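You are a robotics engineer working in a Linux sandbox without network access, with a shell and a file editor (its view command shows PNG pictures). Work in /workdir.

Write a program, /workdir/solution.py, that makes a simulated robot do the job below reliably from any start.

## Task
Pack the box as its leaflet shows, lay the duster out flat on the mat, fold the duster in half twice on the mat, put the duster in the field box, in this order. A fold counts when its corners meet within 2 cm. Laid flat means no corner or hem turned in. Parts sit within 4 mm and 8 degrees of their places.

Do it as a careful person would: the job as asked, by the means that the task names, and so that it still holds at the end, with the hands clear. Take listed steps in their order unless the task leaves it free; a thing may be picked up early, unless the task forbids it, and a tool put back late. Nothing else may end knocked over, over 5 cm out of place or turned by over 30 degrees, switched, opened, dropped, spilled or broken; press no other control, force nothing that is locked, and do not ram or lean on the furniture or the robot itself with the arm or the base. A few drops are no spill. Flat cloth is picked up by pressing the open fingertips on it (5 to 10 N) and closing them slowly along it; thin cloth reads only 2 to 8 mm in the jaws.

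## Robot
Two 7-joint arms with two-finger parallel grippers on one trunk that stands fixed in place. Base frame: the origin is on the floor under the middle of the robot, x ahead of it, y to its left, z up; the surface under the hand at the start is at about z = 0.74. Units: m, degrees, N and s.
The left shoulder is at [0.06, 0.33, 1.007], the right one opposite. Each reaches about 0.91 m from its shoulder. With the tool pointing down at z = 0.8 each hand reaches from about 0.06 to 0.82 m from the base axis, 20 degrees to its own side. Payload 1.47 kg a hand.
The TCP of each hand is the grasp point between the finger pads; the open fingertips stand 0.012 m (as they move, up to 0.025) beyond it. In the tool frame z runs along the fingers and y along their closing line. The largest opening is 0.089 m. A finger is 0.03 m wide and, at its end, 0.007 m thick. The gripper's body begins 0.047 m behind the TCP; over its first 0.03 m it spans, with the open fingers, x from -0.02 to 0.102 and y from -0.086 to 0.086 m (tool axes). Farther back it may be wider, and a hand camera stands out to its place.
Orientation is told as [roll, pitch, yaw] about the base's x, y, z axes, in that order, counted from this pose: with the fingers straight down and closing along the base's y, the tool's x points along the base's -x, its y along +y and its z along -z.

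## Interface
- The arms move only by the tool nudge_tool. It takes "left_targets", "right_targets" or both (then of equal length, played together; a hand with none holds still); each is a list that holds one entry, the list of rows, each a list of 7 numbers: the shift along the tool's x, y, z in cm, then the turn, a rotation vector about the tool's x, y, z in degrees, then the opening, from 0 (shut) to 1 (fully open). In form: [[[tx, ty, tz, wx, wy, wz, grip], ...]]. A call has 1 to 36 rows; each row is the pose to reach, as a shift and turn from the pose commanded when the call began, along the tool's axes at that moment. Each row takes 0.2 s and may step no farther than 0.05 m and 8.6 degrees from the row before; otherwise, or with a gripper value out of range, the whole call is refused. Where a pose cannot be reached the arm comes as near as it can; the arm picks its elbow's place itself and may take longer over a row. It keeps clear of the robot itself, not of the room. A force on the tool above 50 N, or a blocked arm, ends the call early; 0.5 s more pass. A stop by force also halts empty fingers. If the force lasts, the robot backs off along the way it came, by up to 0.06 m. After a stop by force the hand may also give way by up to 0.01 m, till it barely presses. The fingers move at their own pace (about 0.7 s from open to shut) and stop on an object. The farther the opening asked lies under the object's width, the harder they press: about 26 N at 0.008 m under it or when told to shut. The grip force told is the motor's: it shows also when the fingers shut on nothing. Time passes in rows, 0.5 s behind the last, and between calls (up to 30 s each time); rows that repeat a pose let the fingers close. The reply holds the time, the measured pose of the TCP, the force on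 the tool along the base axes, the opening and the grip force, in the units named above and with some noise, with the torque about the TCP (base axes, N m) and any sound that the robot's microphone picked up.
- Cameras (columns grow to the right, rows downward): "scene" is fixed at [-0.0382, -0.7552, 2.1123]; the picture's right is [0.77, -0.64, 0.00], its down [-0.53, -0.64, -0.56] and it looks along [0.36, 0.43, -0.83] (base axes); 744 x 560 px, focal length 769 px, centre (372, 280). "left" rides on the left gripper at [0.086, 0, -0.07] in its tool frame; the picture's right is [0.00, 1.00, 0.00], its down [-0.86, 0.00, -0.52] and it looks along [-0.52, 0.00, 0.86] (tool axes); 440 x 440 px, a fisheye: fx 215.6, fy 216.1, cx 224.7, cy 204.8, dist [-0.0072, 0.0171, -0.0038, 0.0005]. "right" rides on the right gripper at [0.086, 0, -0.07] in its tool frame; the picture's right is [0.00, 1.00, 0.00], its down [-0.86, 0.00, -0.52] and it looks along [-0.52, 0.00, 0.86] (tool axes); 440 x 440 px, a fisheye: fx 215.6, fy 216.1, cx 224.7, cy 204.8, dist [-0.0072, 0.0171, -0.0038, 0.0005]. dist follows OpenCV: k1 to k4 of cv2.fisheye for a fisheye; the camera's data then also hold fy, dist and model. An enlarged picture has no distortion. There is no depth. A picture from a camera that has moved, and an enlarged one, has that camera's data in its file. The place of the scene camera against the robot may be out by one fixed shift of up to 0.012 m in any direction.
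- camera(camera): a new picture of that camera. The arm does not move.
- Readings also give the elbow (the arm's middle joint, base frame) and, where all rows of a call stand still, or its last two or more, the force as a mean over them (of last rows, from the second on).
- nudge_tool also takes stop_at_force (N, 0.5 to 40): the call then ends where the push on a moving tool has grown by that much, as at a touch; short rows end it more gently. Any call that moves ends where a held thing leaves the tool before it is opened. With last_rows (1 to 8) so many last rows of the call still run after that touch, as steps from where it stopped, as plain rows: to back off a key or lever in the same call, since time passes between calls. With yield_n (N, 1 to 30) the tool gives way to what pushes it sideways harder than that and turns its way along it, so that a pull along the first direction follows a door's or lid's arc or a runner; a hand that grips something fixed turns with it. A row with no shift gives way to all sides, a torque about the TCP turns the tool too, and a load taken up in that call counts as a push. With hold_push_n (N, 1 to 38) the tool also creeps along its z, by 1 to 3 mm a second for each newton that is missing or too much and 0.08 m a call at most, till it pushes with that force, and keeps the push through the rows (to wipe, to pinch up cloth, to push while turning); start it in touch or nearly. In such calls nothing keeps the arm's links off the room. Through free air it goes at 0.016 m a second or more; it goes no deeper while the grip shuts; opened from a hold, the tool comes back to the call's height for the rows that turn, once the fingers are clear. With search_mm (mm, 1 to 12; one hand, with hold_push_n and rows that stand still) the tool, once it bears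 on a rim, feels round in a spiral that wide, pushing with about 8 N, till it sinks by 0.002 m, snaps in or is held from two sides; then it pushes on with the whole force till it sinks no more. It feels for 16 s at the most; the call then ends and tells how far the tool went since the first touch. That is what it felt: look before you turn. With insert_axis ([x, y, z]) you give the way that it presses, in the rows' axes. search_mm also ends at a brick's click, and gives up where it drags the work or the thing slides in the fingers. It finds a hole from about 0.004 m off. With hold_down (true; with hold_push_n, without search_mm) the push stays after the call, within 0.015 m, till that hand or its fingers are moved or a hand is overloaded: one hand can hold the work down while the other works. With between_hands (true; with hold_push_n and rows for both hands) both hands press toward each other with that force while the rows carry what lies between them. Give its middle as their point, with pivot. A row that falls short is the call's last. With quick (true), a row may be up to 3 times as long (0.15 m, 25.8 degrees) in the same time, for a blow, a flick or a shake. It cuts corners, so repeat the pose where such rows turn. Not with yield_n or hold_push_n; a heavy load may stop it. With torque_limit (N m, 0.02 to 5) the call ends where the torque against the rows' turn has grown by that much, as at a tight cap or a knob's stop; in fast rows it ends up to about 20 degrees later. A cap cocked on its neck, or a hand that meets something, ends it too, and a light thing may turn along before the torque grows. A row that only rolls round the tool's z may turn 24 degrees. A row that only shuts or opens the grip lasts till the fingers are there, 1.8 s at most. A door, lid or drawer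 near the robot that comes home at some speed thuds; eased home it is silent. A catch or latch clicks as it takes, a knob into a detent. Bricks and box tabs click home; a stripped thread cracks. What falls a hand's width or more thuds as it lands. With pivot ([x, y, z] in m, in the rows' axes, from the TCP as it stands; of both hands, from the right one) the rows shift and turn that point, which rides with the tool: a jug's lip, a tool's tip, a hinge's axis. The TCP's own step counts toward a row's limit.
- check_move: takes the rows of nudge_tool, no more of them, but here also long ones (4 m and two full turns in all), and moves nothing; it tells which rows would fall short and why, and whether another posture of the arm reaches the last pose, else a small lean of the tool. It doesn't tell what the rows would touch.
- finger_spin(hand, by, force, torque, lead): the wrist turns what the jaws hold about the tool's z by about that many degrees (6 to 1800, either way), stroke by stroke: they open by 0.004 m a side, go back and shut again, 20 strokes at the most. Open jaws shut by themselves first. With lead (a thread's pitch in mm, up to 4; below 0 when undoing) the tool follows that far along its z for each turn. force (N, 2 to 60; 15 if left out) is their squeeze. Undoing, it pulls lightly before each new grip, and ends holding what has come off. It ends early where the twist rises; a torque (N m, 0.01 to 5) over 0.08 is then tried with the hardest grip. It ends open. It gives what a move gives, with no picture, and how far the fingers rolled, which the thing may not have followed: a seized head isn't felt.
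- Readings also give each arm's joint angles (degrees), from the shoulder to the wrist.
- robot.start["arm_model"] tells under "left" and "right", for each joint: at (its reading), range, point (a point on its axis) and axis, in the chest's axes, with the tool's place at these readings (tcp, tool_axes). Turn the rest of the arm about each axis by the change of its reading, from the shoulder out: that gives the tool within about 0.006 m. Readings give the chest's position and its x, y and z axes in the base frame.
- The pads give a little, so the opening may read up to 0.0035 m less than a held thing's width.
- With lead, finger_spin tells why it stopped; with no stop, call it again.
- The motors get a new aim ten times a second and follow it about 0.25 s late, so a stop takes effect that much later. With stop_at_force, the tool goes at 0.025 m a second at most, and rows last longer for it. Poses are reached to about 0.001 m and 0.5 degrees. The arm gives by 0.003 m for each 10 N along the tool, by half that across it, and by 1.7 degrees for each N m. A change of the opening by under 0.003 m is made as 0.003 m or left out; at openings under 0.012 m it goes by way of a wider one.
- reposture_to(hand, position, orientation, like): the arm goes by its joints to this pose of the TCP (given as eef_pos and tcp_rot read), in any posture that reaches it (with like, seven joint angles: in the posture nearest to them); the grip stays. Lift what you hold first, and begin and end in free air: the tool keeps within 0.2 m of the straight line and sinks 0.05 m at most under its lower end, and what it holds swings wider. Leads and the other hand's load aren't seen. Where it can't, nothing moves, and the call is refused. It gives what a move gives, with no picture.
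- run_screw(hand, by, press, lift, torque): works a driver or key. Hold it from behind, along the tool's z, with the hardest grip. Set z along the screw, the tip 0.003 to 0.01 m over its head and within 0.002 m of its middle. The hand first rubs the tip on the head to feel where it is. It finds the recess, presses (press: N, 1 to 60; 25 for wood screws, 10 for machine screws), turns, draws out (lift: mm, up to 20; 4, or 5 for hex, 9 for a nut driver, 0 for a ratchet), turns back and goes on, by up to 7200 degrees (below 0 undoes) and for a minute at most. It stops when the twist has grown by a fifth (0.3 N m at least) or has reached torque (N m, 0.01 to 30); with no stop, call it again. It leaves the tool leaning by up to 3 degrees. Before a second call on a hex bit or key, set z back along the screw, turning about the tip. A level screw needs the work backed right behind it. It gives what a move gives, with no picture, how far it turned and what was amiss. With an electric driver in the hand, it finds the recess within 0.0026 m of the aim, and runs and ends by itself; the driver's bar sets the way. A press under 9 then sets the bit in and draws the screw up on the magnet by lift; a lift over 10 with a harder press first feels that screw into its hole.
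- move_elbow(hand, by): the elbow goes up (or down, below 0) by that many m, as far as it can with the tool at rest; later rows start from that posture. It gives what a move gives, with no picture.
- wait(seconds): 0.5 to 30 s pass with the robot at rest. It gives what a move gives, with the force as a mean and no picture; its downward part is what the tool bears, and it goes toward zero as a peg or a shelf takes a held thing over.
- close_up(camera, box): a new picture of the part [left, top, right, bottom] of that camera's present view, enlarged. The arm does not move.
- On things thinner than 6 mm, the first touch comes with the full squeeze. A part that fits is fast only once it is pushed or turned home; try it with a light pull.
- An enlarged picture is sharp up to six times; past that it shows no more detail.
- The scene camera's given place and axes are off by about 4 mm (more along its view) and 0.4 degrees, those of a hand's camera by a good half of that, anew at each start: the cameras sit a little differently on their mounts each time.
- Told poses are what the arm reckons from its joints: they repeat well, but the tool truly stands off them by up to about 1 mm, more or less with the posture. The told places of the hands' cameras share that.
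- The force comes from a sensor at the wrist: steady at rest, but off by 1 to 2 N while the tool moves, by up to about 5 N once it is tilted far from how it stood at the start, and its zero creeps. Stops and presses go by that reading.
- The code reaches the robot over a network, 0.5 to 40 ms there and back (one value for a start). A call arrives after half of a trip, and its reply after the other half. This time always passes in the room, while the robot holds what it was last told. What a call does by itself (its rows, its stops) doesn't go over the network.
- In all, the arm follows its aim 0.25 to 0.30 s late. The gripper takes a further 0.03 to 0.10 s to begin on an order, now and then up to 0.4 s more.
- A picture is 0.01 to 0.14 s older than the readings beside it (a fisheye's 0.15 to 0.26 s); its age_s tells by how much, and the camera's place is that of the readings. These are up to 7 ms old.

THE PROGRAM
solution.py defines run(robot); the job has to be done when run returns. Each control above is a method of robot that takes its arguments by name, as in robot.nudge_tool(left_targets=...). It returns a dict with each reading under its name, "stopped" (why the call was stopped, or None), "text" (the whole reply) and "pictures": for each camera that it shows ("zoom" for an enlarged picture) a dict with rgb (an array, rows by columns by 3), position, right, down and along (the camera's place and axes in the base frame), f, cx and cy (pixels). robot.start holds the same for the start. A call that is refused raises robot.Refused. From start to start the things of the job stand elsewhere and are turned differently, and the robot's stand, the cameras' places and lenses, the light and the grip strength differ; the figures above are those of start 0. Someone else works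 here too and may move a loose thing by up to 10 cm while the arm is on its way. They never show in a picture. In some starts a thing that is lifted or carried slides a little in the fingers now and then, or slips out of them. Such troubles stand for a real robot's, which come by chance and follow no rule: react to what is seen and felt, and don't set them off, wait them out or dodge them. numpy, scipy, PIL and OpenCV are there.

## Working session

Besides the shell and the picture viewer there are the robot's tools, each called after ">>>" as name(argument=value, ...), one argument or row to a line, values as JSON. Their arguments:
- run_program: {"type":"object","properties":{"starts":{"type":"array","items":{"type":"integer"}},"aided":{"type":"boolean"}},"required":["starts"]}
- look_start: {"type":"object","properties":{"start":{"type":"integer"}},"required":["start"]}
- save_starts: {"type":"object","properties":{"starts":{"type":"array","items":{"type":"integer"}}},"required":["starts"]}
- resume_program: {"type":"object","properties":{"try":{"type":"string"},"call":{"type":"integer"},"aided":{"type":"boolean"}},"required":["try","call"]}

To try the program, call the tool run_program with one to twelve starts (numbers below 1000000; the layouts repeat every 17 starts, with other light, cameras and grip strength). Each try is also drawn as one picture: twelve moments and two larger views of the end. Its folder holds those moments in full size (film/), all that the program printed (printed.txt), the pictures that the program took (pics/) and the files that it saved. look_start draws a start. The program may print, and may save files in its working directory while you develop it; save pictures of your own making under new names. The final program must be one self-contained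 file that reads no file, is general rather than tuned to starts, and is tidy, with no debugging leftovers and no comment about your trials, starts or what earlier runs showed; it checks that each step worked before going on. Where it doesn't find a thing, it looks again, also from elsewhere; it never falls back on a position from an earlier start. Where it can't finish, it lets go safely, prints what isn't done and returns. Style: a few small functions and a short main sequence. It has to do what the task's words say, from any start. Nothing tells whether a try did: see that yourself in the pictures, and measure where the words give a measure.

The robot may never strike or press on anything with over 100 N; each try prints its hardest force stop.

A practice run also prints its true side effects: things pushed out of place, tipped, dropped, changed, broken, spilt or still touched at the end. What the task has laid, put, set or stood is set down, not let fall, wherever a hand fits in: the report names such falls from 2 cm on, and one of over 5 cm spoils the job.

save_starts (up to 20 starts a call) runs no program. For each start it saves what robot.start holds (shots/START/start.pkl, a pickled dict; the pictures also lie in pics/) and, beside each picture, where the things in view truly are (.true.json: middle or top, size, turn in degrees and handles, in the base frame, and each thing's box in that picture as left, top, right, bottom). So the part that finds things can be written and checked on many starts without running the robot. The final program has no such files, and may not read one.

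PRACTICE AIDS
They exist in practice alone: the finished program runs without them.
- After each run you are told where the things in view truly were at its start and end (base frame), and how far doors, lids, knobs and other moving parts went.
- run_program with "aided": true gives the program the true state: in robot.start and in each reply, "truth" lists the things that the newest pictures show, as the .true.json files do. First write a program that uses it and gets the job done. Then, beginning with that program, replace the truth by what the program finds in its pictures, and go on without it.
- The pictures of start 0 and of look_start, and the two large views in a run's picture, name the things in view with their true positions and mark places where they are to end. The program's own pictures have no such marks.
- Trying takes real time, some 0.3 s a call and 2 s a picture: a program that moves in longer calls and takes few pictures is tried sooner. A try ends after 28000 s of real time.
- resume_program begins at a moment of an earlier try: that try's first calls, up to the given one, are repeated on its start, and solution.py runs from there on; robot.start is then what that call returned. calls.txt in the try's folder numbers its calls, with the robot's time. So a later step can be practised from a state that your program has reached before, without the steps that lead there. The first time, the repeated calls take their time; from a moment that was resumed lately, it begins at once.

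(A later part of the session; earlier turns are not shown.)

```bash
cd /workdir; cat dev/cloth.py | sed -n 1,520p
```

```text
# ---------------------------------------------------------------- handling the duster

EMPTY = 0.0008                      # the most that empty jaws read
PLEAT = 0.0017                      # the least that they read with a pleat between them
IN_BOX = (0.0045, 0.0105)           # the most that the top layer may fall short of the loose corners in the box
PATIENCE = 1700                     # seconds after which no failed step is begun anew


class OutOfReach(Trouble):
    """The duster lies where the hands cannot work on it."""


class Nip:
    """A pinch that shuts on a point, along a heading. If it pushes, the finger ahead stands still and the other does the way."""

    def __init__(self, point, heading, yaw, opening=0.5, push=False, leans=(0, 0)):
        self.point, self.heading, self.opening, self.push, self.leans = point, heading, opening, push, leans
        self.yaw = yaw + wrap(heading + 90 - yaw, 180)

    def at(self, shut):
        lean = np.interp(shut, np.linspace(0, 1, len(self.leans)), self.leans)
        opening = self.opening * (1 - shut)
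        back = self.push * opening * FULL_OPEN / 2 + (LOW - TABLE) * np.radians(lean)
        return pose([*(self.point - back * unit(self.heading)), LOW + 0.003 - retreat(opening)], self.yaw, lean * unit(self.heading), opening)


def tip_nip(tip, heading, yaw, depth=0.037, opening=0.5, leans=(0, 0)):
    """Pushes a tip of the cloth up against the finger that stands `depth` behind it."""
    return Nip(tip + depth * unit(heading), heading, yaw, opening, True, leans)


def aim(point, yaw, lean):
    """The pose that puts the shut fingertips at a point."""
    return pose(point - orient(yaw, lean)[:, 2] * (LOW - TABLE), yaw, lean)


def shifted(q, heading, by, up=0.0):
    return q + [*(by * unit(heading)), up, 0, 0, 0, 0]


def apart(a, b):
    """Whether the two hands have room at these poses."""
    way = unit(bearing(b - a))
    return (hull(b) @ way).min() - (hull(a) @ way).max() > 0.005 or dist(a[:3], b[:3]) > 0.22


class Strip:
    """The folded duster, as the mean of its outlines in one or two views; its loose end lies about `toward` this bearing."""

    def __init__(self, views, limit, toward=0):
        fits = [view.fit(limit - 0.005, free=True) for view in views]
        self.limit, self.views = limit, list(zip(views, fits))
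        self.along = toward + wrap(fits[0].angle + wrap(fits[-1].angle - fits[0].angle, 180) / 2 - toward, 180)
        self.rect = Rect(*np.mean([rect.centre for rect in fits], 0), self.along, *np.mean([rect.size for rect in fits], 0))
        self.rims = [(view.rim - rect.centre) @ self.rect.axes.T for view, rect in self.views]
        self.stray = min(abs(rect.outside(view.rim)).max() for view, rect in self.views)

    def end_width(self):
        """The width at the loose end, where layers that lie askew fan out."""
        return np.mean([np.ptp(np.percentile(rim[abs(rim[:, 0] - self.rect.size[0] / 2 + 0.026) < 0.014, 1], [3, 97])) for rim in self.rims])

    def setback(self):
        """How far the top layer falls short at the loose corners: of the open long side, and of the loose end."""
        u, v = self.rect.axes
        corners = [(view, max(rect.corners(), key=lambda c: c @ (u - v))) for view, rect in self.views]
        return np.max([[view.setback(c, -u, v), view.setback(c, v, -u)] for view, c in corners], 0)

    def stroke(self, allowed):
        """The level way by which a finger has to draw the top layer out; None if its setback is no more than allowed."""
        setback = self.setback()
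        across, along = np.minimum(setback + 0.0095 * (setback > allowed), 0.035)
        return [along, -across] @ self.rect.axes if (setback > allowed).any() else None

    def neat_in_box(self):
        """Whether the layers still lie on each other at the loose corners, as seen from one side in the box."""
        return self.stroke(IN_BOX) is None and (self.rect.size < self.limit - [0.008, 0.006]).all()

    def middle(self, side, beyond):
        """The point this far beyond the middle of the right (0) or the left (1) long side."""
        rim, sign, half = np.vstack(self.rims), 2 * side - 1, self.rect.size / 2
        ends = [rim[(end * rim[:, 0] > 0.8 * half[0]) & (abs(rim[:, 1]) < half[1] - 0.02)] for end in (-1, 1)]
        u = np.mean([np.polyval(np.polyfit(end[:, 1], end[:, 0], 1), sign * half[1]) for end in ends])
        v = np.median(rim[(abs(rim[:, 0] - u) < 0.03) & (sign * rim[:, 1] > 0), 1])
        return self.rect.centre + [u, v + sign * beyond] @ self.rect.axes


class Duster:
    def __init__(self, arms, mat):
        self.arms, self.mat = arms, np.asarray(mat)
        self.y = max(0.03, mat[1] - 0.025)
        self.plan = Plan(self.mat + [0.03, 0], (0.33, 0.36), TABLE + 0.004)
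        self.allowed = self.plan.points[..., 1] > mat[1] - 0.312

    # ---- looking

    def parked(self, hand):
        return pose([0.55, self.mat[1] + 0.32, 1.02] if hand == 'left' else [0.42, self.mat[1] - 0.38, 1.02], 180, grip=1)

    def viewpoint(self, hand, centre, height, yaw=None):
        yaw = 180 + 90 * SIDE[hand] if yaw is None else yaw
        return reaching(hand, [*(centre - 0.04 * unit(yaw)), height], yaw, 1)

    def look(self, hand, centre, half):
        pic = self.arms.zoom(hand, square(centre, half))
        if max(half) < 0.26 and half[0] == half[1]: keep('measure', pic, self.arms)  # debug
        return Outline(pic, self.plan, self.allowed)

    def survey(self, centre=None, half=(0.29, 0.31), height=1.12, yaw=None):
        centre = self.mat + [0.02, 0] if centre is None else centre
        self.arms.aim_camera({'left': self.viewpoint('left', centre, height, yaw), 'right': self.parked('right')})
        return self.look('left', centre, half)

    def measure(self, centre, limit):
        """The duster's rectangle, as the mean of two opposite views in which the camera's errors cancel, and how far its outline strays."""
        half = [np.hypot(*limit) / 2 + 0.017] * 2
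        turns = (90, 270) if self.arms.now('left')[3] < 180 else (270, 90)
        views = [self.survey(centre, half, 0.898 + limit[0] / 2, yaw) for yaw in turns]
        strip = Strip(views, limit)
        show('measure', draw(views[1], rect=strip.rect)[100:600, 100:640])  # debug
        note('MEASURE', strip.rect.centre, strip.rect.size, round(strip.along, 1), 'stray', round(strip.stray, 4))  # debug
        return strip

    def hang_length(self, holder):
        arms = self.arms
        top = arms.pos(holder) + (LOW - TABLE) * arms.axes(holder)[:, 2]
        pic = arms.picture(OTHER[holder])
        across = unit(bearing(top - pic['position']) + 90)
        u, z = np.meshgrid(np.arange(-0.13, 0.13, 0.002), np.arange(top[2], TABLE - 0.06, -0.002))
        points = np.dstack([top[0] + u * across[0], top[1] + u * across[1], z])
        mask = largest(sample(pic, points, yellowness(pic['rgb'])) > 0.13)
        return max(0.22, top[2] - z[mask].min(initial=top[2]))

    # ---- pinching, carrying and letting go

    def in_reach(self, hand, q):
        """Whether the hand can work in this pose, clear of its own shoulder and of what stands round the mat."""
        body = hull(q) - self.mat
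        by_the_parts = body[:, 0].min() < 0.04 and body[:, 0].max() > -0.05
        # Close to its shoulder an arm swings its elbow out, the left one toward the wall beside the mat.
        closest = max(0.21, 0.275 - 0.5 * self.mat[1]) if hand == 'left' else 0.21
        return (q[0] > 0.215 and abs(q[1] - self.mat[1]) < 0.29 and body[:, 0].max() < 0.285
                and not (by_the_parts and body[:, 1].min() < -0.325)
                and dist(q[:2], SHOULDER[hand][:2]) > closest and wrist_span(hand, [*q[:2], 0.86]) < 0.645)

    def carry(self, ways, holders, **options):
        arrived = self.arms.move(ways, **options)
        if any(self.arms.width(h) < EMPTY for h in holders):
            raise Trouble('the duster slipped')
        if not arrived and 'stop_at_force' not in options:
            raise Trouble('a hand was stopped on its way')

    def lift_off(self, hands):
        self.arms.move({h: [self.arms.now(h) + 0.09 * UP] for h in hands})

    def touch(self, poses, force):
        if not all(self.in_reach(h, q) and apart(q, poses.get(OTHER[h], self.arms.now(OTHER[h]))) for h, q in poses.items()):
            raise OutOfReach('the place is out of reach')
        self.carry({h: [q + 0.09 * UP] for h, q in poses.items()}, (), quick=True)
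        for hand in poses:
            self.arms.lift_elbow(hand, 0.055)
        self.carry({h: [q + 0.02 * UP, q] for h, q in poses.items()}, ())
        self.arms.send({h: [q] * 4 for h, q in poses.items()}, hold_push_n=force)

    def rub(self, nips, stages, force):
        """Works the fingers along the cloth under a light press."""
        sunk = {h: self.arms.pos(h)[2] - nip.at(round(stages[0]))[2] for h, nip in nips.items()}
        self.arms.send({h: [nip.at(t) + [*(0.0006 * (i % 2) * (not nip.push) * unit(nip.yaw)), sunk[h], 0, 0, 0, 0] for i, t in enumerate(stages)]
                        for h, nip in nips.items()}, hold_push_n=force)

    def pinch(self, nips, force=6):
        """Pinches the cloth; tells which hands came up empty."""
        self.touch({h: nip.at(0) for h, nip in nips.items()}, force)
        self.rub(nips, np.r_[np.linspace(0.1, 1, 10), 1], force)
        note('widths', {h: self.arms.width(h) for h in nips})  # debug
        return [h for h in nips if self.arms.width(h) < PLEAT]

    def unpinch(self, nips):
        """Lets go by the reverse of the pinch, which draws the pleat flat again."""
        self.arms.send({h: [nip.at(1)] * 4 for h, nip in nips.items()}, hold_push_n=5)
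        self.rub(nips, np.linspace(0.85, 0, 8), 5)
        self.lift_off(nips)

    def take(self, hands, find):
        """Pinches the tips that find(hand) names as (point, inward heading, yaw), trying deeper after a miss."""
        for depth, opening, force in ((0.037, 0.5, 6), (0.042, 0.55, 10), (0.055, 0.5, 8)):
            hands = self.pinch({h: tip_nip(*find(h), depth, opening) for h in hands}, force)
            if not hands:
                return
            self.arms.move({h: [self.arms.now(h) + 0.03 * UP] for h in hands})
        raise Trouble('the pinch does not take')

    def release(self, hands, gap=0.17):
        arms = self.arms
        arms.move({h: [arms.but(h, grip=arms.width(h) / FULL_OPEN + gap)] for h in hands})
        arms.move({h: [arms.now(h) + 0.09 * UP] for h in hands}, step=0.03)

    def plough(self, outward, hover):
        """Lets go of corners: opens outward under a light press, then strokes the pleat out just above the cloth."""
        arms = self.arms
        arms.send({h: [arms.now(h) - 0.004 * UP] * 4 for h in outward}, hold_push_n=3)
        arms.send({h: [arms.now(h) + [*(unit(b) * t * FULL_OPEN / 2), -retreat(t), 0, 0, 0, t] for t in (0.1, 0.17, 0.25, 0.32, 0.4, 0.4)]
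                   for h, b in outward.items()}, hold_push_n=3)
        strokes = {h: arms.now(h) + hover * UP for h in outward}
        for h, q in strokes.items():
            ends = (q + [*(d * unit(outward[h])), 0, 0, 0, 0, 0] for d in (0.055, 0.045, 0.035, 0.025, 0.015))
            strokes[h] = [q, next((end for end in ends if self.in_reach(h, end)), q)]
        arms.move(strokes, step=0.007)
        self.lift_off(outward)

    def let_go(self):
        """Parks the empty hands, and sets down on the mat whatever the others still hold."""
        arms = self.arms
        full = [h for h in HANDS if arms.grip[h] < 0.05 and arms.width(h) > EMPTY]
        for h in HANDS * 2:
            arms.lift_elbow(h)
            if h not in full and dist(arms.pos(h), self.parked(h)[:3]) > 0.02:
                q = arms.but(h, grip=max(0.25, arms.grip[h]))
                q = shifted(q, bearing(q - arms.now(OTHER[h])), 0.04 * (not apart(q, arms.now(OTHER[h]))), 0.015)
                arms.move({h: [q, np.r_[max(q[0], 0.3), q[1], max(q[2], 0.95), q[3:]], self.parked(h)]})
        if full:
            middle = np.mean([arms.pos(h) for h in full], 0)
            above = {h: arms.now(h) + max(0, 0.95 - middle[2]) * UP for h in full}
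            arms.move({h: [q, q + [0.46 - middle[0], self.y - middle[1], min(0, 1.1 - middle[2]), 0, 0, 0, 0]] for h, q in above.items()})
            arms.move({h: [arms.but(h, [*arms.pos(h)[:2], LOW + 0.02], lean=(0, 0))] for h in full})
            self.release(full)

    def pair(self, legs, width, yaws):
        """Ways for both hands, `width` apart, through legs of (middle, height, bearing of their line)."""
        return {h: [reaching(h, [*(middle + SIDE[h] * width / 2 * unit(line)), LOW + height], yaws[h]) for middle, height, line in legs]
                for h in HANDS}

    def hoist(self, middle, height, line, yaws):
        """Lifts the cloth as it lies between the hands, and carries it to hang at this place; returns their distance."""
        left, right = (self.arms.now(h) for h in HANDS)
        width, was = dist(left[:2], right[:2]) + 0.003, line + wrap(bearing(left - right) - line)
        first = np.clip((left + right)[:2] / 2, [0.33, self.y - 0.1], [0.58, self.y + 0.1])
        ways = {h: [] for h in HANDS}
        for t in np.linspace(0, 1, 2 + int(abs(line - was) / 12)):
            turned = {h: q[3] + (yaws[h] - q[3]) * t for h, q in zip(HANDS, (left, right))}
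            for h, way in self.pair([(first + (middle - first) * t, height, was + (line - was) * t)], width, turned).items():
                ways[h] += way
        self.carry(ways, HANDS, step=0.035)
        return width

    def stretch(self, middle, height, span, yaws):
        """Hangs the cloth from both hands and pulls it taut from about this span; returns the true span."""
        place = [(middle, height, 90)]
        self.carry(self.pair(place, span - 0.03, yaws), HANDS, step=0.04)
        self.carry(self.pair(place, span + 0.07, yaws), HANDS, step=0.003, stop_at_force=2.0)
        note('stretched', round(span, 3), round(dist(self.arms.pos('left'), self.arms.pos('right')), 3))  # debug
        return dist(self.arms.pos('left')[:2], self.arms.pos('right')[:2]) - 0.006

    def lay(self, start, end, hang, width, yaws, line=90):
        """Lowers the hanging cloth while drawing it out on the mat."""
        way = unit(bearing(end - start))
        self.carry(self.pair([(start, hang + 0.005, line), (start + 0.06 * way, hang - 0.025, line),
                              (end - 0.035 * way, 0.02, line), (end, 0.005, line)], width, yaws), HANDS, step=0.025)

    def runway(self, hang):
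        """The near and the far end of the hands' way when they lay out cloth that hangs this long."""
        return np.array([np.interp(hang, (0.29, 0.38), (0.31, 0.245)), self.y]), np.array([0.65, self.y])

    # ---- laying out flat

    def grab(self, outline, folded, middle):
        """Takes the duster with one hand: by a tip, in its middle or, if it lies folded, by the top layer near the loose corners."""
        spots = [(p + 0.062 * unit(heading), -p @ unit(-45)) if folded else
< truncated lines 270-277 >
..., draw(outline, [nip.point]))  # debug
        self.arms.move({OTHER[hand]: [self.parked(OTHER[hand])]}, quick=True)
        if self.pinch({hand: nip}, 6 if folded else 8):
            raise Trouble('the pinch does not take')
        return hand

    def trail(self, holder):
        """Hangs the duster from one hand, draws its lowest tip out on the mat and takes that with the other hand."""
        arms, picker, s = self.arms, OTHER[holder], SIDE[holder]
        top = np.array([0.46, self.mat[1] - 0.06 * s, 1.29])
        watch = pose([0.45, self.mat[1] - 0.36 * s, 1.04], 180 - 90 * s, (0, 28 * s), 1)
        self.carry({holder: [reaching(holder, (arms.pos(holder) + top) / 2, arms.now(holder)[3]), reaching(holder, top, 180)],
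                    picker: [watch]}, [holder])
        length = self.hang_length(holder)
        note('hang', length)  # debug
        folded = length < 0.27
        a = [0.46, top[1], min(top[2], LOW + length + 0.03)]
        b = [0.46, self.mat[1] + s * (0.16 if folded else 0.24 + 0.01 * s), max(LOW + length - 0.15 - 0.03 * folded, 0.8)]
        view = self.viewpoint(picker, np.array([0.46, self.mat[1] - 0.14 * s]), 1.04)
        self.carry({holder: [reaching(holder, a, 180), reaching(holder, b, 180 + 90 * s * (length < 0.3))], picker: [watch, view]}, [holder], step=0.035)

        def find(_):
            arms.aim_camera({picker: view})
            o = self.look(picker, [0.46, self.mat[1] + 0.02 * s], (0.17, 0.19))
            end = o.rim[np.argmax(np.linalg.norm(o.rim - b[:2], axis=1) * (s * (o.rim[:, 1] - b[1]) < 0))]
            tip = next((t for t in o.tips() if dist(t[0], end) < 0.02), (end, bearing(b[:2] - end)))
            show('trail', draw(o, [tip[0]]))  # debug
            return tip[0], tip[1], 180
        if folded:
            # A tip of the folded duster has several layers; only the top one lets it fall open.
            tip, heading, _ = find(picker)
            if self.pinch({picker: Nip(tip + 0.045 * unit(heading), 0, view[3], 0.4)}):
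                raise Trouble('the pinch does not take')
        else:
            self.take([picker], find)
        return length

    def third_corner(self):
        """With the cloth laid out double along its diagonal, the free corner of its upper layer."""
        held = self.arms.pos('left')[:2]
        self.arms.aim_camera({'right': self.viewpoint('right', np.array([0.45, self.y - 0.07]), 1.12)})
        o = self.look('right', [0.45, self.y], (0.22, 0.27))
        tips = [t for t in o.tips() if t[0][0] > held[0] + 0.1 and 0.22 < dist(t[0], held) < 0.43][:2]
        show('W', draw(o, [t[0] for t in tips]))  # debug
        if not tips:
            raise Trouble('no third corner shows')
        tip = max(itertools.product(tips, tips), key=lambda pair: pair[0] is not pair[1] and o.seam(pair[0][0], pair[1][0]))[0]
        note('THIRD', round(dist(tip[0], held), 3), [round(o.seam(a[0], b[0]), 3) for a, b in itertools.permutations(tips, 2)])  # debug
        return tip[0], tip[1], 270

    def unfurl(self, holder):
        """Finds two opposite corners by hanging, then a third, and draws the duster out by the side between them."""
        arms = self.arms
        for enough in (0.475, 0.47, 0.445, 0.35, 0.35):
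            length = self.trail(holder)
            if length > enough:
                break
            self.carry({holder: [arms.but(holder, [*arms.pos(holder)[:2], LOW + 0.03], lean=(0, 0))]}, HANDS)
            self.release([holder])
            holder = OTHER[holder]
        else:
            raise Trouble('the duster does not fall open')
        yaws, (near, far) = dict.fromkeys(HANDS, 180), self.runway(0.29)
        self.lay(far, near, 0.24, self.stretch(far, 0.27, length - 0.06, yaws), yaws)
        self.release(['right'], 0.45)
        self.take(['right'], lambda _: self.third_corner())
        span = dist(arms.pos('left')[:2], arms.pos('right')[:2])
        hang, yaws = 0.29 if span > 0.3 else 0.38, {'left': 225, 'right': 315}
        width = self.stretch(far, hang + 0.025, span, yaws)
        # Turning the other face down once lets a half that rides on top fall open.
        self.carry(self.pair([(near, 0.07, 90), (near + [0.03, 0], hang + 0.04, 90), (far, hang + 0.025, 90)], width, yaws), HANDS, step=0.04)
        self.lay(far, self.runway(hang)[0], hang, width, yaws)
        self.plough({h: 135 * SIDE[h] for h in HANDS}, 0.002)

    def holds(self, outline, flip):
        """Ways to take the duster by a side, as (flaw, {hand: (tip, heading, yaw)}, the hands' turns, hanging length, way of laying)."""
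        for flaw, p, q, length in outline.sides():
            facing = wrap(bearing(q - p) - 90)
            near = abs(facing) > 125
            skew = wrap(facing - 180 * near)
            tips, turns = {}, {}
            for h, tip in zip(HANDS, (p, q) if near else (q, p)):
                heading = skew - SIDE[h] * (45 if near else 135)
                turns[h] = flip * SIDE[h] * (90 if near else -90) - skew
                ends = [[x, self.y + SIDE[h] * length / 2] for x in (0.27, 0.65)]
                yaws = [y for y in heading + 90 + 180 * np.arange(-2, 4) if self.in_reach(h, tip_nip(tip, heading, y).at(0))]
                strains = {y: max(wrist_turn(h, tip, y), *(wrist_turn(h, e, y + turns[h]) for e in ends)) for y in yaws}
                if strains and min(strains.values()) < 155:
                    tips[h] = (tip, heading, min(strains, key=strains.get))
            if len(tips) == 2 and abs(skew) < 110:
                yield flaw, tips, turns, 0.29 if length > 0.35 else 0.38, -1 if near != flip else 1

    def redraw(self, tips, turns, hang, way):
        """Hangs the duster by the two corners of a side and draws it out again."""
        self.take(HANDS, tips.get)
        yaws = {h: self.arms.now(h)[3] + turns[h] for h in HANDS}
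        start, end = np.array(self.runway(hang)[::way]) + [(way < 0) * np.interp(hang, (0.29, 0.38), (0.02, 0.04)), 0]
        self.lay(start, end, hang, self.hoist(start, hang + 0.03, 90, yaws), yaws)
        self.plough({h: SIDE[h] * (90 - 45 * way) for h in HANDS}, 0.002)

    def sweep(self, strokes):
        """Sets the shut fingers down and sweeps one of them out; strokes are {hand: (pose, way)}."""
        arms = self.arms
        for hand in set(HANDS) - set(strokes):
            arms.move({hand: [self.parked(hand)]}, quick=True)
        self.touch({h: q for h, (q, _) in strokes.items()}, 4)
        arms.send({h: [arms.now(h) + [*(way * t), -retreat(t), 0, 0, 0, t] for t in np.r_[np.linspace(0.15, 1, 13), 1]]
                   for h, (_, way) in strokes.items()}, hold_push_n=4)
        self.lift_off(strokes)

    def iron(self, outline, rect):
        """Sweeps out over the untidy corners, two at a time where the hands have room."""
        for inward in ((135, 45) if rect.centre[0] > 0.46 else (45, 135)):
            strokes, worst = {}, 0
            for h in HANDS:
                u = unit(wrap(rect.angle, 90) - SIDE[h] * inward)
                corner = min(rect.corners(), key=lambda c: c @ u)
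                gap = dist(corner, outline.nearest(corner))
                depth, worst = np.clip(2 * gap + 0.03, 0.075, 0.14), max(worst, gap)
                for yaw in (180 + 20 * SIDE[h], 180 + 110 * SIDE[h], 180 - 70 * SIDE[h]):
                    start, end = (Nip(corner + d * u, bearing(u), yaw).at(1) for d in (depth, 0.03))
                    if self.in_reach(h, start) and self.in_reach(h, end) and wrist_turn(h, end, end[3]) < 155:
                        strokes.setdefault(h, (start, u * (0.03 - depth)))
            if worst > 0.006 or outline.area < 0.985 * DUSTER.prod():
                together = len(strokes) == 2 and apart(*(q for q, _ in strokes.values()))
                for group in [strokes] if together else [{h: stroke} for h, stroke in strokes.items()]:
                    self.sweep(group)

    def lay_flat(self, last=None):
        """Works on the duster until it shows its whole outline; returns its rectangle."""
        redraws, bias = 0, 0
        for attempt in range(14):
            try:
                outline = self.survey()
                share = outline.area / DUSTER.prod()
                rect = outline.fit(DUSTER, free=share > 0.96)
                gap, stray = outline.corner_gaps(rect).max(), abs(rect.outside(outline.rim)).max()
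                report(self, outline, rect, str(last))  # debug
                allowed = (0.011 if last == 'ironed' else 0.008) + 0.005 * (attempt > 5 and share > 1)
                flat = last != 'misplaced' and share > 0.975 and stray < allowed + 0.002 and gap < allowed
                # With the wrong face up, a limp corner would end under the folded duster, where it cannot be smoothed out.
                bias += np.clip(outline.bias(rect), -0.012, 0.012) * (share > 0.97)
                wrong_face = bias < -0.007 and attempt < 10
                flip = wrong_face or redraws % 3 == 2
                hold = min(self.holds(outline, flip), key=lambda c: c[0], default=None)
                if flat and not (wrong_face and hold):
                    return rect
                if self.arms.state['time_s'] > PATIENCE:
                    break
                was, last = last, 'failed'
                if share > 0.93 and not flat and was not in ('ironed', 'misplaced'):
                    last = 'ironed'
                    self.iron(outline, rect)
                elif hold and share > (0.5 if was == 'unfurled' and hold[0] < 0.04 else 0.6) and was != 'failed':
                    redraws += 1
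                    note('HOLD', round(hold[0], 3), hold[2:])  # debug
                    show('hold', draw(outline, [t[0] for t in hold[1].values()])[40:640, 60:660])  # debug
                    self.redraw(*hold[1:])
                    last, bias = 'redrawn', np.clip(-bias, -0.012, 0.012) if flip else bias
                else:
                    bias = 0
                    self.unfurl(self.grab(outline, was in ('folded', 'misplaced'), attempt % 4 == 3))
                    last = 'unfurled'
            except Trouble as trouble:
                note('TROUBLE', trouble)  # debug
                self.let_go()
        raise Trouble('the duster does not lie flat')

    # ---- folding

    def check_fold(self, centre, limit):
        """Measures the folded duster. Where its layers lie askew, its outline strays or outgrows the limit."""
        strip = self.measure(centre, limit)
        meet(self.arms, 'fold', strip.rect)  # debug
        note('SETBACK', strip.setback(), 'spare', (limit - strip.rect.size).round(4) * 1000, 'end', round(1000 * (strip.end_width() - limit[1] + 0.008), 1))  # debug
        if strip.stray > 0.0085 or (abs(strip.rect.size - limit + 0.008) > 0.008).any():
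            raise Trouble('the edges of the fold do not meet')
        return strip

    def first_fold(self, rect):
        """Lifts the duster by both ends of its long middle line and lays the hanging halves down together."""
        for force in (6, 10, 14):
            rect = self.measure(rect.centre, DUSTER + 0.005).rect
            line = 55 + wrap(rect.angle - 55, 180)
            ends = {h: rect.centre + SIDE[h] * (rect.size[0] / 2 - 0.014) * unit(line) for h in HANDS}
            nips = {h: Nip(ends[h], line + 90, line + 180) for h in HANDS}
            if not self.in_reach('left', nips['left'].at(0)):
                nips['left'] = Nip(ends['left'], line + 90, line)
            trace(self.arms, 'flat', line, ends)  # debug
            if not self.pinch(nips, force):
                break
            self.unpinch(nips)
        else:
            raise Trouble('the pinch does not take')
        trace(self.arms, 'pinch1', line, ends)  # debug
        centre, way = np.array([0.457, max(0.02, self.mat[1] - 0.1)]), unit(102)
        yaws = {h: nip.yaw - line + 12 for h, nip in nips.items()}
        width = self.hoist(centre - 0.145 * way, 0.16, 12, yaws)
        trace(self.arms, 'hang1', 12)  # debug
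        # The edges are dragged as soon as they touch the mat, so that a curled corner cannot roll under.
        legs = (-0.145, 0.14), (-0.135, 0.128), (-0.065, 0.118), (-0.01, 0.085), (0.04, 0.025), (0.06, 0.005)
        self.carry(self.pair([(centre + v * way, z, 12) for v, z in legs], width, yaws), HANDS, step=0.025)
        self.release(HANDS)
        return self.check_fold(centre, rect.size * [1, 0.5] + [0.012, 0.0028])

    def pinch_strip(self, strip, hover, force):
        """Pinches the middle of the crease and, pushing the upper layer's edge aside, that of the lower layer at the open side."""
        arms = self.arms
        nips = {h: Nip(strip.middle(side, beyond) + lead * unit(strip.along), strip.along, strip.along + 180 + 90 * SIDE[h])
                for h, side, beyond, lead in (('left', 1, -0.045, 0.0056), ('right', 0, 0.004, 0.003))}
        trace(arms, 'strip', strip.along, {h: nip.point for h, nip in nips.items()})  # debug
        left, right = (nips[h].at(0) for h in HANDS)
        beside = shifted(right, strip.along - 90, 0.025)
        self.carry({'left': [left + 0.09 * UP], 'right': [beside + 0.09 * UP]}, (), quick=True)
        self.carry({'left': [left + 0.02 * UP], 'right': [beside + 0.02 * UP, beside]}, ())
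        arms.send({'right': [beside] * 5}, hold_push_n=2.5)
        rise = (arms.pos('right')[2] - beside[2] + hover) * UP
        note('TOUCH', arms.pos('right')[2], arms.force('right'))  # debug
        arms.send({'right': [beside + 0.008 * UP]})
        arms.move({'right': [beside + rise, right + rise]}, step=0.005)
        arms.move({'left': [left]})
        arms.send({'left': [left] * 4, 'right': [arms.now('right')] * 4}, hold_push_n=force)
        self.rub(nips, np.r_[np.linspace(0.1, 1, 10), 1], force)
        trace(arms, 'pinch2', strip.along, {h: nip.point for h, nip in nips.items()})  # debug
        note('widths', {h: self.arms.width(h) for h in nips})  # debug
        return nips

    def second_fold(self, strip):
        """Lifts the strip by its middle and lays the hanging halves down together."""
        for hover, force in ((0.003, 7), (0.004, 10), (0.003, 10)):
            nips = self.pinch_strip(strip, hover, force)
            if all(self.arms.width(h) > EMPTY for h in HANDS):
                break
            self.unpinch(nips)
            strip = self.check_fold(strip.rect.centre, strip.limit)
        else:
            raise Trouble('the pinch does not take')
        arms, along, across = self.arms, unit(strip.along), unit(strip.along + 90)
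        spots = {'left': nips['left'].point, 'right': nips['right'].point - 0.005 * across}

        def way(hand, legs, tip=0):
            return [aim(np.r_[spots[hand] + u * along, TABLE + z], nips[hand].yaw, lean * along + tip * across) for u, z, lean in legs]
        top = (0.19, 0.22, 0)
        self.carry({h: way(h, [(0, 0.09, 0), (0.01, 0.22, 0), top]) for h in HANDS}, HANDS, step=0.028)
```

```bash
cd /workdir; sed -n 266,280p dev/cloth.py; echo ......; sed -n 520,660p dev/cloth.py
```

```text
    def grab(self, outline, folded, middle):
        """Takes the duster with one hand: by a tip, in its middle or, if it lies folded, by the top layer near the loose corners."""
        spots = [(p + 0.062 * unit(heading), -p @ unit(-45)) if folded else
                 (p + 0.025 * unit(heading), angle * 0.001 - dist(p, outline.centre) + 5 * max(0, p[0] - 0.64))
                 for p, heading, angle in outline.tips(widest=170)] + [(outline.centre, -1 if middle else 1)]
        choices = [(cost + 0.2 * wrist_span(h, [*p, 0.87]), h, Nip(p, 0, 180 + 20 * SIDE[h], 0.45 if folded else 0.6)) for p, cost in spots for h in HANDS]
        choices = [c for c in choices if self.in_reach(c[1], c[2].at(0))]
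        if not choices:
            raise Trouble('the duster lies out of reach')
        _, hand, nip = min(choices, key=lambda c: c[0])
        show('heap', draw(outline, [nip.point]))  # debug
        self.arms.move({OTHER[hand]: [self.parked(OTHER[hand])]}, quick=True)
        if self.pinch({hand: nip}, 6 if folded else 8):
            raise Trouble('the pinch does not take')
......
        self.carry({h: way(h, [(0, 0.09, 0), (0.01, 0.22, 0), top]) for h in HANDS}, HANDS, step=0.028)
        trace(self.arms, 'lifted', strip.along)  # debug
        # The upper layer's edge catches in the right jaws and hangs too high; tipping them draws it out.
        for tip in (22, 30):
            self.carry({'right': way('right', [top] * 3, tip) + way('right', [top])}, HANDS)
        trace(self.arms, 'hang2', strip.along)  # debug
        note('widths', {h: self.arms.width(h) for h in nips})  # debug
        legs = (0.175, 0.198, 5), (0.165, 0.186, 10), (0.095, 0.172, 25), (0.025, 0.105, 30), (-0.055, 0.025, 25), (-0.09, 0.018, 22)
        self.carry({h: way(h, legs) for h in HANDS}, HANDS, step=0.025)
        trace(self.arms, 'down', strip.along)  # debug
        arms.move({h: [arms.but(h, grip=0.25)] for h in HANDS})
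        arms.move({h: [shifted(arms.now(h), strip.along, -0.02, 0.03), shifted(arms.now(h), strip.along, 0, 0.11) * [1, 1, 1, 1, 0, 0, 1]] for h in HANDS}, step=0.02)
        return self.check_fold(strip.rect.centre + 0.01 * along, strip.rect.size * [0.5, 1] + [0.008, 0.008])

    def draw_out(self, way, force):
        """Strokes along a level way with the right hand's fingers pressed down."""
        q = self.arms.now('right')
        self.arms.send({'right': [shifted(q, bearing(way), t) for t in np.linspace(0.003, np.hypot(*way), 8)]}, hold_push_n=force)

    def smooth(self, packet, way, force):
        """Holds the folded duster down by its first crease and strokes the top layer's slack out toward the loose corners."""
        arms, rect = self.arms, packet.rect
        spots = {'left': rect.at(0.72, 1.04), 'right': rect.at(0.72, -0.4) - (way @ rect.axes[0]) * rect.axes[0]}
        self.touch({h: pose([*spots[h], LOW + 0.008], packet.along + 180 + 90 * SIDE[h]) for h in HANDS}, 3)
        arms.send({'left': [arms.now('left')] * 4}, hold_push_n=10, hold_down=True)
        self.draw_out(way, force)
        self.lift_off(HANDS)
        return self.check_fold(rect.centre, packet.limit)

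    def check_corners(self, packet):
        """Makes sure that the top layer reaches the loose corners, and that the layers do not fan out there."""
        if np.hypot(*packet.setback() / [0.013, 0.0098]) > 1 or packet.end_width() > packet.limit[1] + 0.0045:
            raise Trouble('the corners of the fold do not meet')
        return packet

    def fold(self, rect):
        """Folds the flat duster twice and smooths the top layer out."""
        packet = self.second_fold(self.first_fold(rect))
        for force in (3, 5):
            if (way := packet.stroke([0.0095, 0.0085])) is not None:
                note('SMOOTH', way * 1000)  # debug
                packet = self.smooth(packet, way, force)
        return self.check_corners(packet)

    # ---- stowing

    def seen_in(self, bay):
        """The duster's outline in and around the box's bay."""
        self.arms.aim_camera({'right': self.viewpoint('right', bay.centre + [0.02, 0.03], 1.06)})
        pic, plan = self.arms.zoom('right', square(bay.centre, (0.14, 0.17))), Plan(bay.centre, (0.13, 0.16), TABLE + 0.018)
        show('box', pic['rgb'])  # debug
        yellow = sample(pic, plan.points, yellowness(pic['rgb']))
        return Outline(pic, plan, yellow > max(0.185, 0.83 * np.percentile(yellow, 90)))

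    def pick_packet(self, packet):
        """Lifts the folded duster by its crease, with one finger on the mat behind it."""
        arms, depth = self.arms, 0.029

        def misfit():
            """+1 where the jaws hold the outer layer alone, -1 where a bunch of cloth props them open, else 0."""
            return int(arms.width('right') < 0.0023) - int(arms.width('right') > 0.0092)
        for change in (0.005, 0.003, 0.002, 0):
            rect = packet.rect
            arms.move({'left': [self.parked('left')]}, quick=True)
            nip = Nip(rect.at(-1, 0) + depth * rect.axes[0], packet.along, 90, (depth + 0.014) / FULL_OPEN, True, (6, 8, 12, 20))
            self.pinch({'right': nip}, 8)
            if not misfit():
                break
            depth += change * misfit()
            self.unpinch({'right': nip})
            packet = self.check_corners(self.check_fold(rect.centre, packet.limit))
        else:
            raise Trouble('the pinch does not take')
        top = rect.centre + 0.05 * rect.axes[0]
        legs = (nip.point + 0.01 * rect.axes[0], 0.06), (top, 0.21), (top, 0.25)
        self.carry({'right': [pose([*p, LOW + z], nip.yaw) for p, z in legs]}, ['right'], step=0.028)
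        note('widths', arms.width('right'))  # debug
        trace(arms, 'carried', packet.along)  # debug
        if misfit():
            raise Trouble('the pinch does not hold all layers')

    def check_stowed(self, bay, limit):
        """Measures the duster in the box, and makes sure that it lies wholly inside and folded."""
        outline = self.seen_in(bay)
        note('INBOX', round(outline.area / DUSTER.prod(), 3), round(bay.outside(outline.rim).max(), 4))  # debug
        meet(self.arms, 'stowed')  # debug
        if not 0.21 < outline.area / DUSTER.prod() < 0.31 or bay.outside(outline.rim).max() > 0.01:
            raise Trouble('the duster does not lie folded in the box')
        packet = Strip([outline], limit, bay.angle + 90)
        note('INBOX setback', packet.setback() * 1000, 'spare', (limit - packet.rect.size).round(4) * 1000, 'stray', round(packet.stray * 1000))  # debug
        return packet

    def stow(self, packet, bay):
        """Draws the folded duster into the box."""
        arms, way = self.arms, bay.axes[1]
        self.pick_packet(packet)
        legs = (0.25, 0.22, 0), (0.12, 0.21, 0), (0.03, 0.175, 0), (-0.03, 0.12, 5), (-0.085, 0.02, 10)
        self.carry({'right': [pose([*(bay.at(-0.05, 0) + y * way), LOW + z], 180 + bay.angle, (lean, 0)) for y, z, lean in legs]}, ['right'], step=0.025)
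        self.release(['right'])
        arms.move({'right': [arms.now('right') + 0.08 * UP]})
        return self.check_stowed(bay, packet.limit)

    def settle(self, packet, bay):
        """Strokes the top layer out in the box, leaning away from the parts."""
        arms = self.arms
        for force in (3, 4, 5):
            if (way := packet.stroke(IN_BOX)) is not None:
                note('SETTLE', way * 1000)  # debug
                q = aim(np.r_[bay.at(0.45, 0.55) - way, TABLE + BOX_FLOOR + 0.012], bay.angle + 45, 12 * bay.axes[0])
                self.carry({'right': [q + 0.18 * UP, q + 0.02 * UP, q]}, ())
                arms.send({'right': [q] * 4}, hold_push_n=3)
                self.draw_out(way, force)
                arms.move({'right': [arms.now('right') + 0.16 * UP]})
                packet = self.check_stowed(bay, packet.limit)
        return packet

    def fetch(self, bay):
        """Takes the duster out of the box, near the corner where its creases meet, and opens it on the mat."""
        arms, outline = self.arms, self.seen_in(bay)
        seen = outline.plan.points[ndimage.binary_erosion(outline.mask, iterations=20)][:, :2]
        seen = seen[(bay.outside(seen) < -0.05) & (seen[:, 0] < bay.centre[0] + 0.012)]
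        if not len(seen):
            raise Trouble('the duster does not lie in the box')
        nip = Nip(seen[np.argmin(np.linalg.norm(seen - bay.at(-0.35, -0.5), axis=1))], bay.angle, 90)
        self.carry({'right': [nip.at(0) + 0.2 * UP, nip.at(0) + 0.06 * UP]}, ())
        arms.move({'right': [nip.at(0)]}, stop_at_force=3)
        arms.send({'right': [arms.now('right')] * 4}, hold_push_n=8)
        self.rub({'right': nip}, np.r_[np.linspace(0.1, 1, 10), 1], 8)
        self.carry({'right': [pose([*nip.point, 1], nip.yaw), reaching('right', [0.38, bay.centre[1] + 0.15, 1.2], nip.yaw)]}, ['right'], step=0.03)
        self.unfurl('right')
```

```bash
cd /workdir; cat dev/core.py; grep -n "debug\|note(\|show(\|keep(\|trace(\|meet(\|report(" dev/{see,fit,models,pack}.py | cut -c1-220
```

```text
import contextlib
import itertools

import numpy as np
import cv2
from scipy import ndimage, optimize
from scipy.spatial.transform import Rotation as Rot

TABLE = 0.74
HANDS = ('left', 'right')
SIDE = {'left': 1, 'right': -1}
OTHER = {'left': 'right', 'right': 'left'}
SHOULDER = {'left': np.array([0.06, 0.33, 1.007]), 'right': np.array([0.06, -0.33, 1.007])}
FULL_OPEN = 0.0887
TOOL_DOWN = np.diag([-1.0, 1.0, -1.0])
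LOW = TABLE + 0.024                 # height of the TCP with the shut fingertips on the table
UP = np.array([0, 0, 1, 0, 0, 0, 0.0])


class Trouble(Exception):
    """A step could not be done."""


def note(*words):
    pass


def unit(deg):
    return np.array([np.cos(np.radians(deg)), np.sin(np.radians(deg))])


def bearing(v):
    return float(np.degrees(np.arctan2(v[1], v[0])))


def wrap(deg, period=360):
    return (deg + period / 2) % period - period / 2


def dist(a, b):
    return float(np.linalg.norm(np.asarray(a) - np.asarray(b)))


def square(centre, half, z=TABLE):
    return [[centre[0] + a * half[0], centre[1] + b * half[1], z] for a in (-1, 0, 1) for b in (-1, 0, 1)]


def retreat(opening):
    """How far the fingertips draw back as they open."""
    return 0.013 * opening ** 3


def orient(yaw, lean=(0, 0)):
    """Tool axes for a yaw and a lean (degrees, the level direction in which the fingers point)."""
    tilt = Rot.from_rotvec([lean[1], -lean[0], 0], degrees=True)
    return (tilt * Rot.from_euler('z', yaw, degrees=True)).as_matrix() @ TOOL_DOWN


def angles(axes):
    """The yaw and the lean of these tool axes."""
    z = axes[:, 2]
    lean = unit(bearing(z)) * np.degrees(np.arccos(np.clip(-z[2], -1, 1)))
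    return -bearing((orient(0, lean).T @ axes)[:, 0]), lean


def azimuth(hand, p):
    return bearing(np.asarray(p[:2]) - SHOULDER[hand][:2])


def wrist_span(hand, p, lean=(0, 0)):
    """Distance from the shoulder to the wrist; the arm is straight at 0.649 m."""
    z = orient(0, lean)[:, 2]
    w = np.asarray(p) - 0.247 * z - SHOULDER[hand]
    return np.hypot(w @ z, np.linalg.norm(w - (w @ z) * z) - 0.076)


def pose(p, yaw, lean=(0, 0), grip=0.0):
    return np.array([*p, yaw, *lean, grip], float)


def reaching(hand, p, yaw, grip=0.0):
    """A pose that leans as much as the arm needs: outward when far away, inward when high and close to the shoulder."""
    out = unit(azimuth(hand, p))
    far = next((a for a in range(0, 80, 2) if wrist_span(hand, p, out * a) < 0.63), 80)
    close = np.clip(200 * (0.38 - dist(p[:2], SHOULDER[hand][:2])), 0, 25) * np.clip((p[2] - 0.8) / 0.15, 0, 1)
    return pose(p, yaw, out * (far or -close), grip)


def wrist_turn(hand, p, yaw):
    """How far the last joint stands from its middle; it ends at about 170 degrees."""
    return abs(yaw - azimuth(hand, p) - 180)


def hull(q):
    """Level corners of the gripper's body and camera at a pose."""
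    shape = np.array([[-0.025, 0.088], [0.03, 0.088], [0.105, 0.03], [0.105, -0.03], [0.03, -0.088], [-0.025, -0.088]])
    return q[:2] + shape @ [-unit(q[3]), unit(q[3] + 90)]


class Arms:
    """Moves the hands through poses [x, y, z, yaw, lean x, lean y, grip]; yaw counts whole turns of the wrist."""

    def __init__(self, robot):
        self.robot = robot
        self.state = robot.start
        self.grip = {h: min(1.0, self.width(h) / FULL_OPEN) for h in HANDS}

    def pos(self, hand):
        return np.array(self.state[hand + '_eef_pos'], float)

    def axes(self, hand):
        return Rot.from_euler('xyz', self.state[hand + '_tcp_rot'], degrees=True).as_matrix() @ TOOL_DOWN

    def force(self, hand):
        return np.array(self.state[hand + '_force'], float)

    def width(self, hand):
        return self.state[hand + '_gripper_width']

    def now(self, hand):
        yaw, lean = angles(self.axes(hand))
        guess = azimuth(hand, self.pos(hand)) + 180 + SIDE[hand] * self.state[hand + '_joint angles'][6]
        return pose(self.pos(hand), guess + wrap(yaw - guess), lean, self.grip[hand])

    def but(self, hand, p=None, yaw=None, lean=None, grip=None):
        """The present pose with some of its parts changed."""
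        q = self.now(hand)
        for part, value in ((slice(0, 3), p), (3, yaw), (slice(4, 6), lean), (6, grip)):
            if value is not None:
                q[part] = value
        return q

    def call(self, control, **arguments):
        try:
            return getattr(self.robot, control)(**arguments)
        except self.robot.Refused as refusal:
            raise Trouble(f'the robot refused a call ({refusal})') from refusal

    def send(self, rows, **options):
        for hand, poses in rows.items():
            p, axes = self.pos(hand), self.axes(hand)
            options[hand + '_targets'] = [[
                np.r_[axes.T @ (q[:3] - p) * 100,
                      Rot.from_matrix(axes.T @ orient(q[3], q[4:6])).as_rotvec(degrees=True),
                      np.clip(q[6], 0, 1)].tolist() for q in poses]]
            self.grip[hand] = poses[-1][6]
        self.state = self.call('nudge_tool', **options)
        note('sent', self.state, len(poses))

    def lift_elbow(self, hand, slack=0.11):
        """Brings the elbow back up if it has swung aside, as it does bit by bit."""
        side = np.cross(self.pos(hand) - 0.247 * self.axes(hand)[:, 2] - SHOULDER[hand], UP[:3])
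        if abs((self.state[hand + '_elbow'] - SHOULDER[hand]) @ side) > slack * np.linalg.norm(side):
            self.state = self.call('move_elbow', hand=hand, by=0.4)
            note('ELBOW', hand, self.state[hand + '_elbow'], self.state['time_s'])

    def move(self, ways, step=0.045, turn=8.0, **options):
        """Plays lists of waypoints, one list a hand, together. Tells whether all hands arrived."""
        if options.get('quick'):
            step, turn = 2 * step, 2.5 * turn
        for hand in ways:
            if self.pos(hand)[2] > TABLE + 0.15:
                self.lift_elbow(hand)
        rows = {h: [self.now(h)] for h in ways}
        for k in range(max(len(w) for w in ways.values())):
            legs = {h: (rows[h][-1], w[min(k, len(w) - 1)]) for h, w in ways.items()}
            n = max(max(dist(a[:3], b[:3]) / step, np.linalg.norm(a[3:6] - b[3:6]) / turn * 1.05, 1) for a, b in legs.values())
            n = int(np.ceil(n))
            for h, (a, b) in legs.items():
                rows[h] += [a + (b - a) * i / n for i in range(1, n + 1)]
        rows = {h: r[1:] for h, r in rows.items()}
        while True:
            n = min(next((i for i, q in enumerate(r[:36]) if np.linalg.norm(q[3:6] - self.now(h)[3:6]) > 165), 36)
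                    for h, r in rows.items())
            part = {h: r[:n] for h, r in rows.items()}
            rows = {h: r[n:] for h, r in rows.items()}
            self.send(part, **options)
            if self.state['stopped'] or any(dist(self.pos(h), r[-1][:3]) > 0.012 for h, r in part.items()):
                note('short', {h: (self.now(h), r[-1]) for h, r in part.items()})
                return False
            if not any(rows.values()):
                return True

    def aim_camera(self, poses):
        """Goes quickly to these poses and rests there, since a picture is older than the readings."""
        return self.move({h: [q] * 3 for h, q in poses.items()}, quick=True)

    def picture(self, camera):
        reply = self.call('camera', camera=camera)
        note('picture', reply)
        return reply['pictures'][camera]

    def zoom(self, camera, points):
        """An enlarged picture that just holds these points."""
        cam = lens(self, camera)
        uv = project(cam, np.asarray(points, float))
        size = np.array(cam['rgb'].shape[1::-1])
        lo, hi = np.clip(uv.min(0), 0, size - 20), np.clip(uv.max(0), 20, size)
        reply = self.call('close_up', camera=camera, box=[int(v) for v in (*lo, *np.maximum(hi, lo + 19))])
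        note('picture', reply)
        return reply['pictures']['zoom']


def lens(arms, camera):
    """The camera's data at the present pose, good enough to aim an enlargement."""
    cam = dict(arms.robot.start['pictures'][camera])
    if camera != 'scene':
        axes = arms.axes(camera)
        cam.update(position=arms.pos(camera) + axes @ [0.086, 0, -0.07], right=axes[:, 1],
                   down=axes @ [-0.855, 0, -0.518], along=axes @ [-0.518, 0, 0.855])
    return cam


def project(pic, points):
    d = np.asarray(points, float) - pic['position']
    x, y, z = d @ pic['right'], d @ pic['down'], d @ pic['along']
    if pic.get('model') == 'fisheye':
        r = np.hypot(x, y) + 1e-12
        t = np.arctan2(r, z)
        scale = t * np.polyval([*pic['dist'][::-1], 1], t * t) / r
    else:
        scale = 1 / np.maximum(z, 1e-3)
    return np.stack([pic['cx'] + pic['f'] * scale * x, pic['cy'] + pic.get('fy', pic['f']) * scale * y], -1)


def sample(pic, points, image=None):
    """The picture's colours at a grid of points in space; black outside the picture."""
    uv = (project(pic, points) - 0.5).astype(np.float32)
    return cv2.remap(pic['rgb'] if image is None else image, uv[..., 0], uv[..., 1], cv2.INTER_LINEAR)


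class Plan:
    """A level grid; rows run along x and columns along y."""

    def __init__(self, centre, half, z=TABLE, res=0.001):
        self.res, self.origin = res, np.asarray(centre[:2]) - half
        n = np.round(2 * np.broadcast_to(half, 2) / res).astype(int)
        x, y = np.meshgrid(*(self.origin[i] + res * np.arange(n[i]) for i in (0, 1)), indexing='ij')
        self.points = np.dstack([x, y, np.full_like(x, z)])

    def xy(self, pixels):
        """Base coordinates of (column, row) pixels."""
        return self.origin + self.res * np.asarray(pixels, float)[..., ::-1]
dev/pack.py:134:                note('BOX', box[:2, 3] * 1000, round(bearing(box[:, 0]), 2), round(share, 2), error * [1e3, 1e3, 1e3, 1, 1, 1])  # debug
dev/pack.py:162:            keep('examine', pics[-1], self.arms)  # debug
dev/pack.py:164:        note('EXAMINE', kind.name, middle, round(score, 2), *(() if place is None else (put(place, kind.middle), 'tilt', round(np.degrees(np.arccos(place[2, 2]))), truth_near(kind, place))))  # debug
dev/pack.py:177:            keep('survey', pic, self.arms)  # debug
dev/pack.py:180:                note('SURVEY', index, kind.name, [(round(s, 2), np.round(p[:2, 3] * 1000).tolist(), round(bearing(p[:, 0]))) for s, p in found if s > 0.4])  # debug
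dev/pack.py:201:        keep('placed', pic, self.arms)  # debug
dev/pack.py:203:        note('SEATED', kind.name, round(score, 2), truth_near(kind, place))  # debug
dev/pack.py:238:        keep('hover', pic, self.arms)  # debug
dev/pack.py:240:        note('HOVER', round(score, 2), np.round(seen[:2, 3] * 1000, 1), round(bearing(seen[:, 0]), 1), upright(seen), truth_near(kind, seen))  # debug
dev/pack.py:252:            note('GRIP', kind.name, *(() if grip is None else (grip.fits, grip.pose(place), 'gap', round(clearance(grip.pose(place, 0.012), self.obstacles(but=place)), 4))))  # debug
dev/pack.py:268:        note('TAKE', 1000 * (arms.pos('right') - q[:3]), arms.force('right'))  # debug
dev/pack.py:290:            note('PULL', self.arms.pos('right'), self.arms.force('right'))  # debug
dev/pack.py:309:        note('CARRY', round(height, 3))  # debug
dev/pack.py:318:        keep('held', pic, self.arms)  # debug
dev/pack.py:320:        rel = np.linalg.inv(place) @ seen  # debug
dev/pack.py:321:        note('HELD', round(score, 2), rel[:3, 3] * 1000, Rot.from_matrix(rel[:3, :3]).as_rotvec(degrees=True), truth_near(kind, seen))  # debug
dev/pack.py:328:        note('DOWN', round(1000 * (self.arms.pos('right')[2] - q[2]), 1), self.arms.force('right'), self.arms.state['right_torque'])  # debug
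dev/pack.py:345:        keep('slot', pic, arms)  # debug
dev/pack.py:347:        note('SLOT', (put(box, [FOAM_X, SLOTS[self.packed][1], 0]) - self.slot(self.packed)[:3, 3])[:2] * 1000, round(bearing(box[:, 0]), 2), round(share, 2))  # debug
dev/pack.py:356:            note('SEARCH', 1000 * (arms.pos('right') - q[:3]), arms.force('right'), arms.state['right_torque'])  # debug
dev/pack.py:440:                note('TROUBLE', trouble, [(t['name'][:6], t['centre'], t['tilt']) for t in _things(self.arms.robot.camera(camera='right')) if t['name'] == kind.name])  # debug
```

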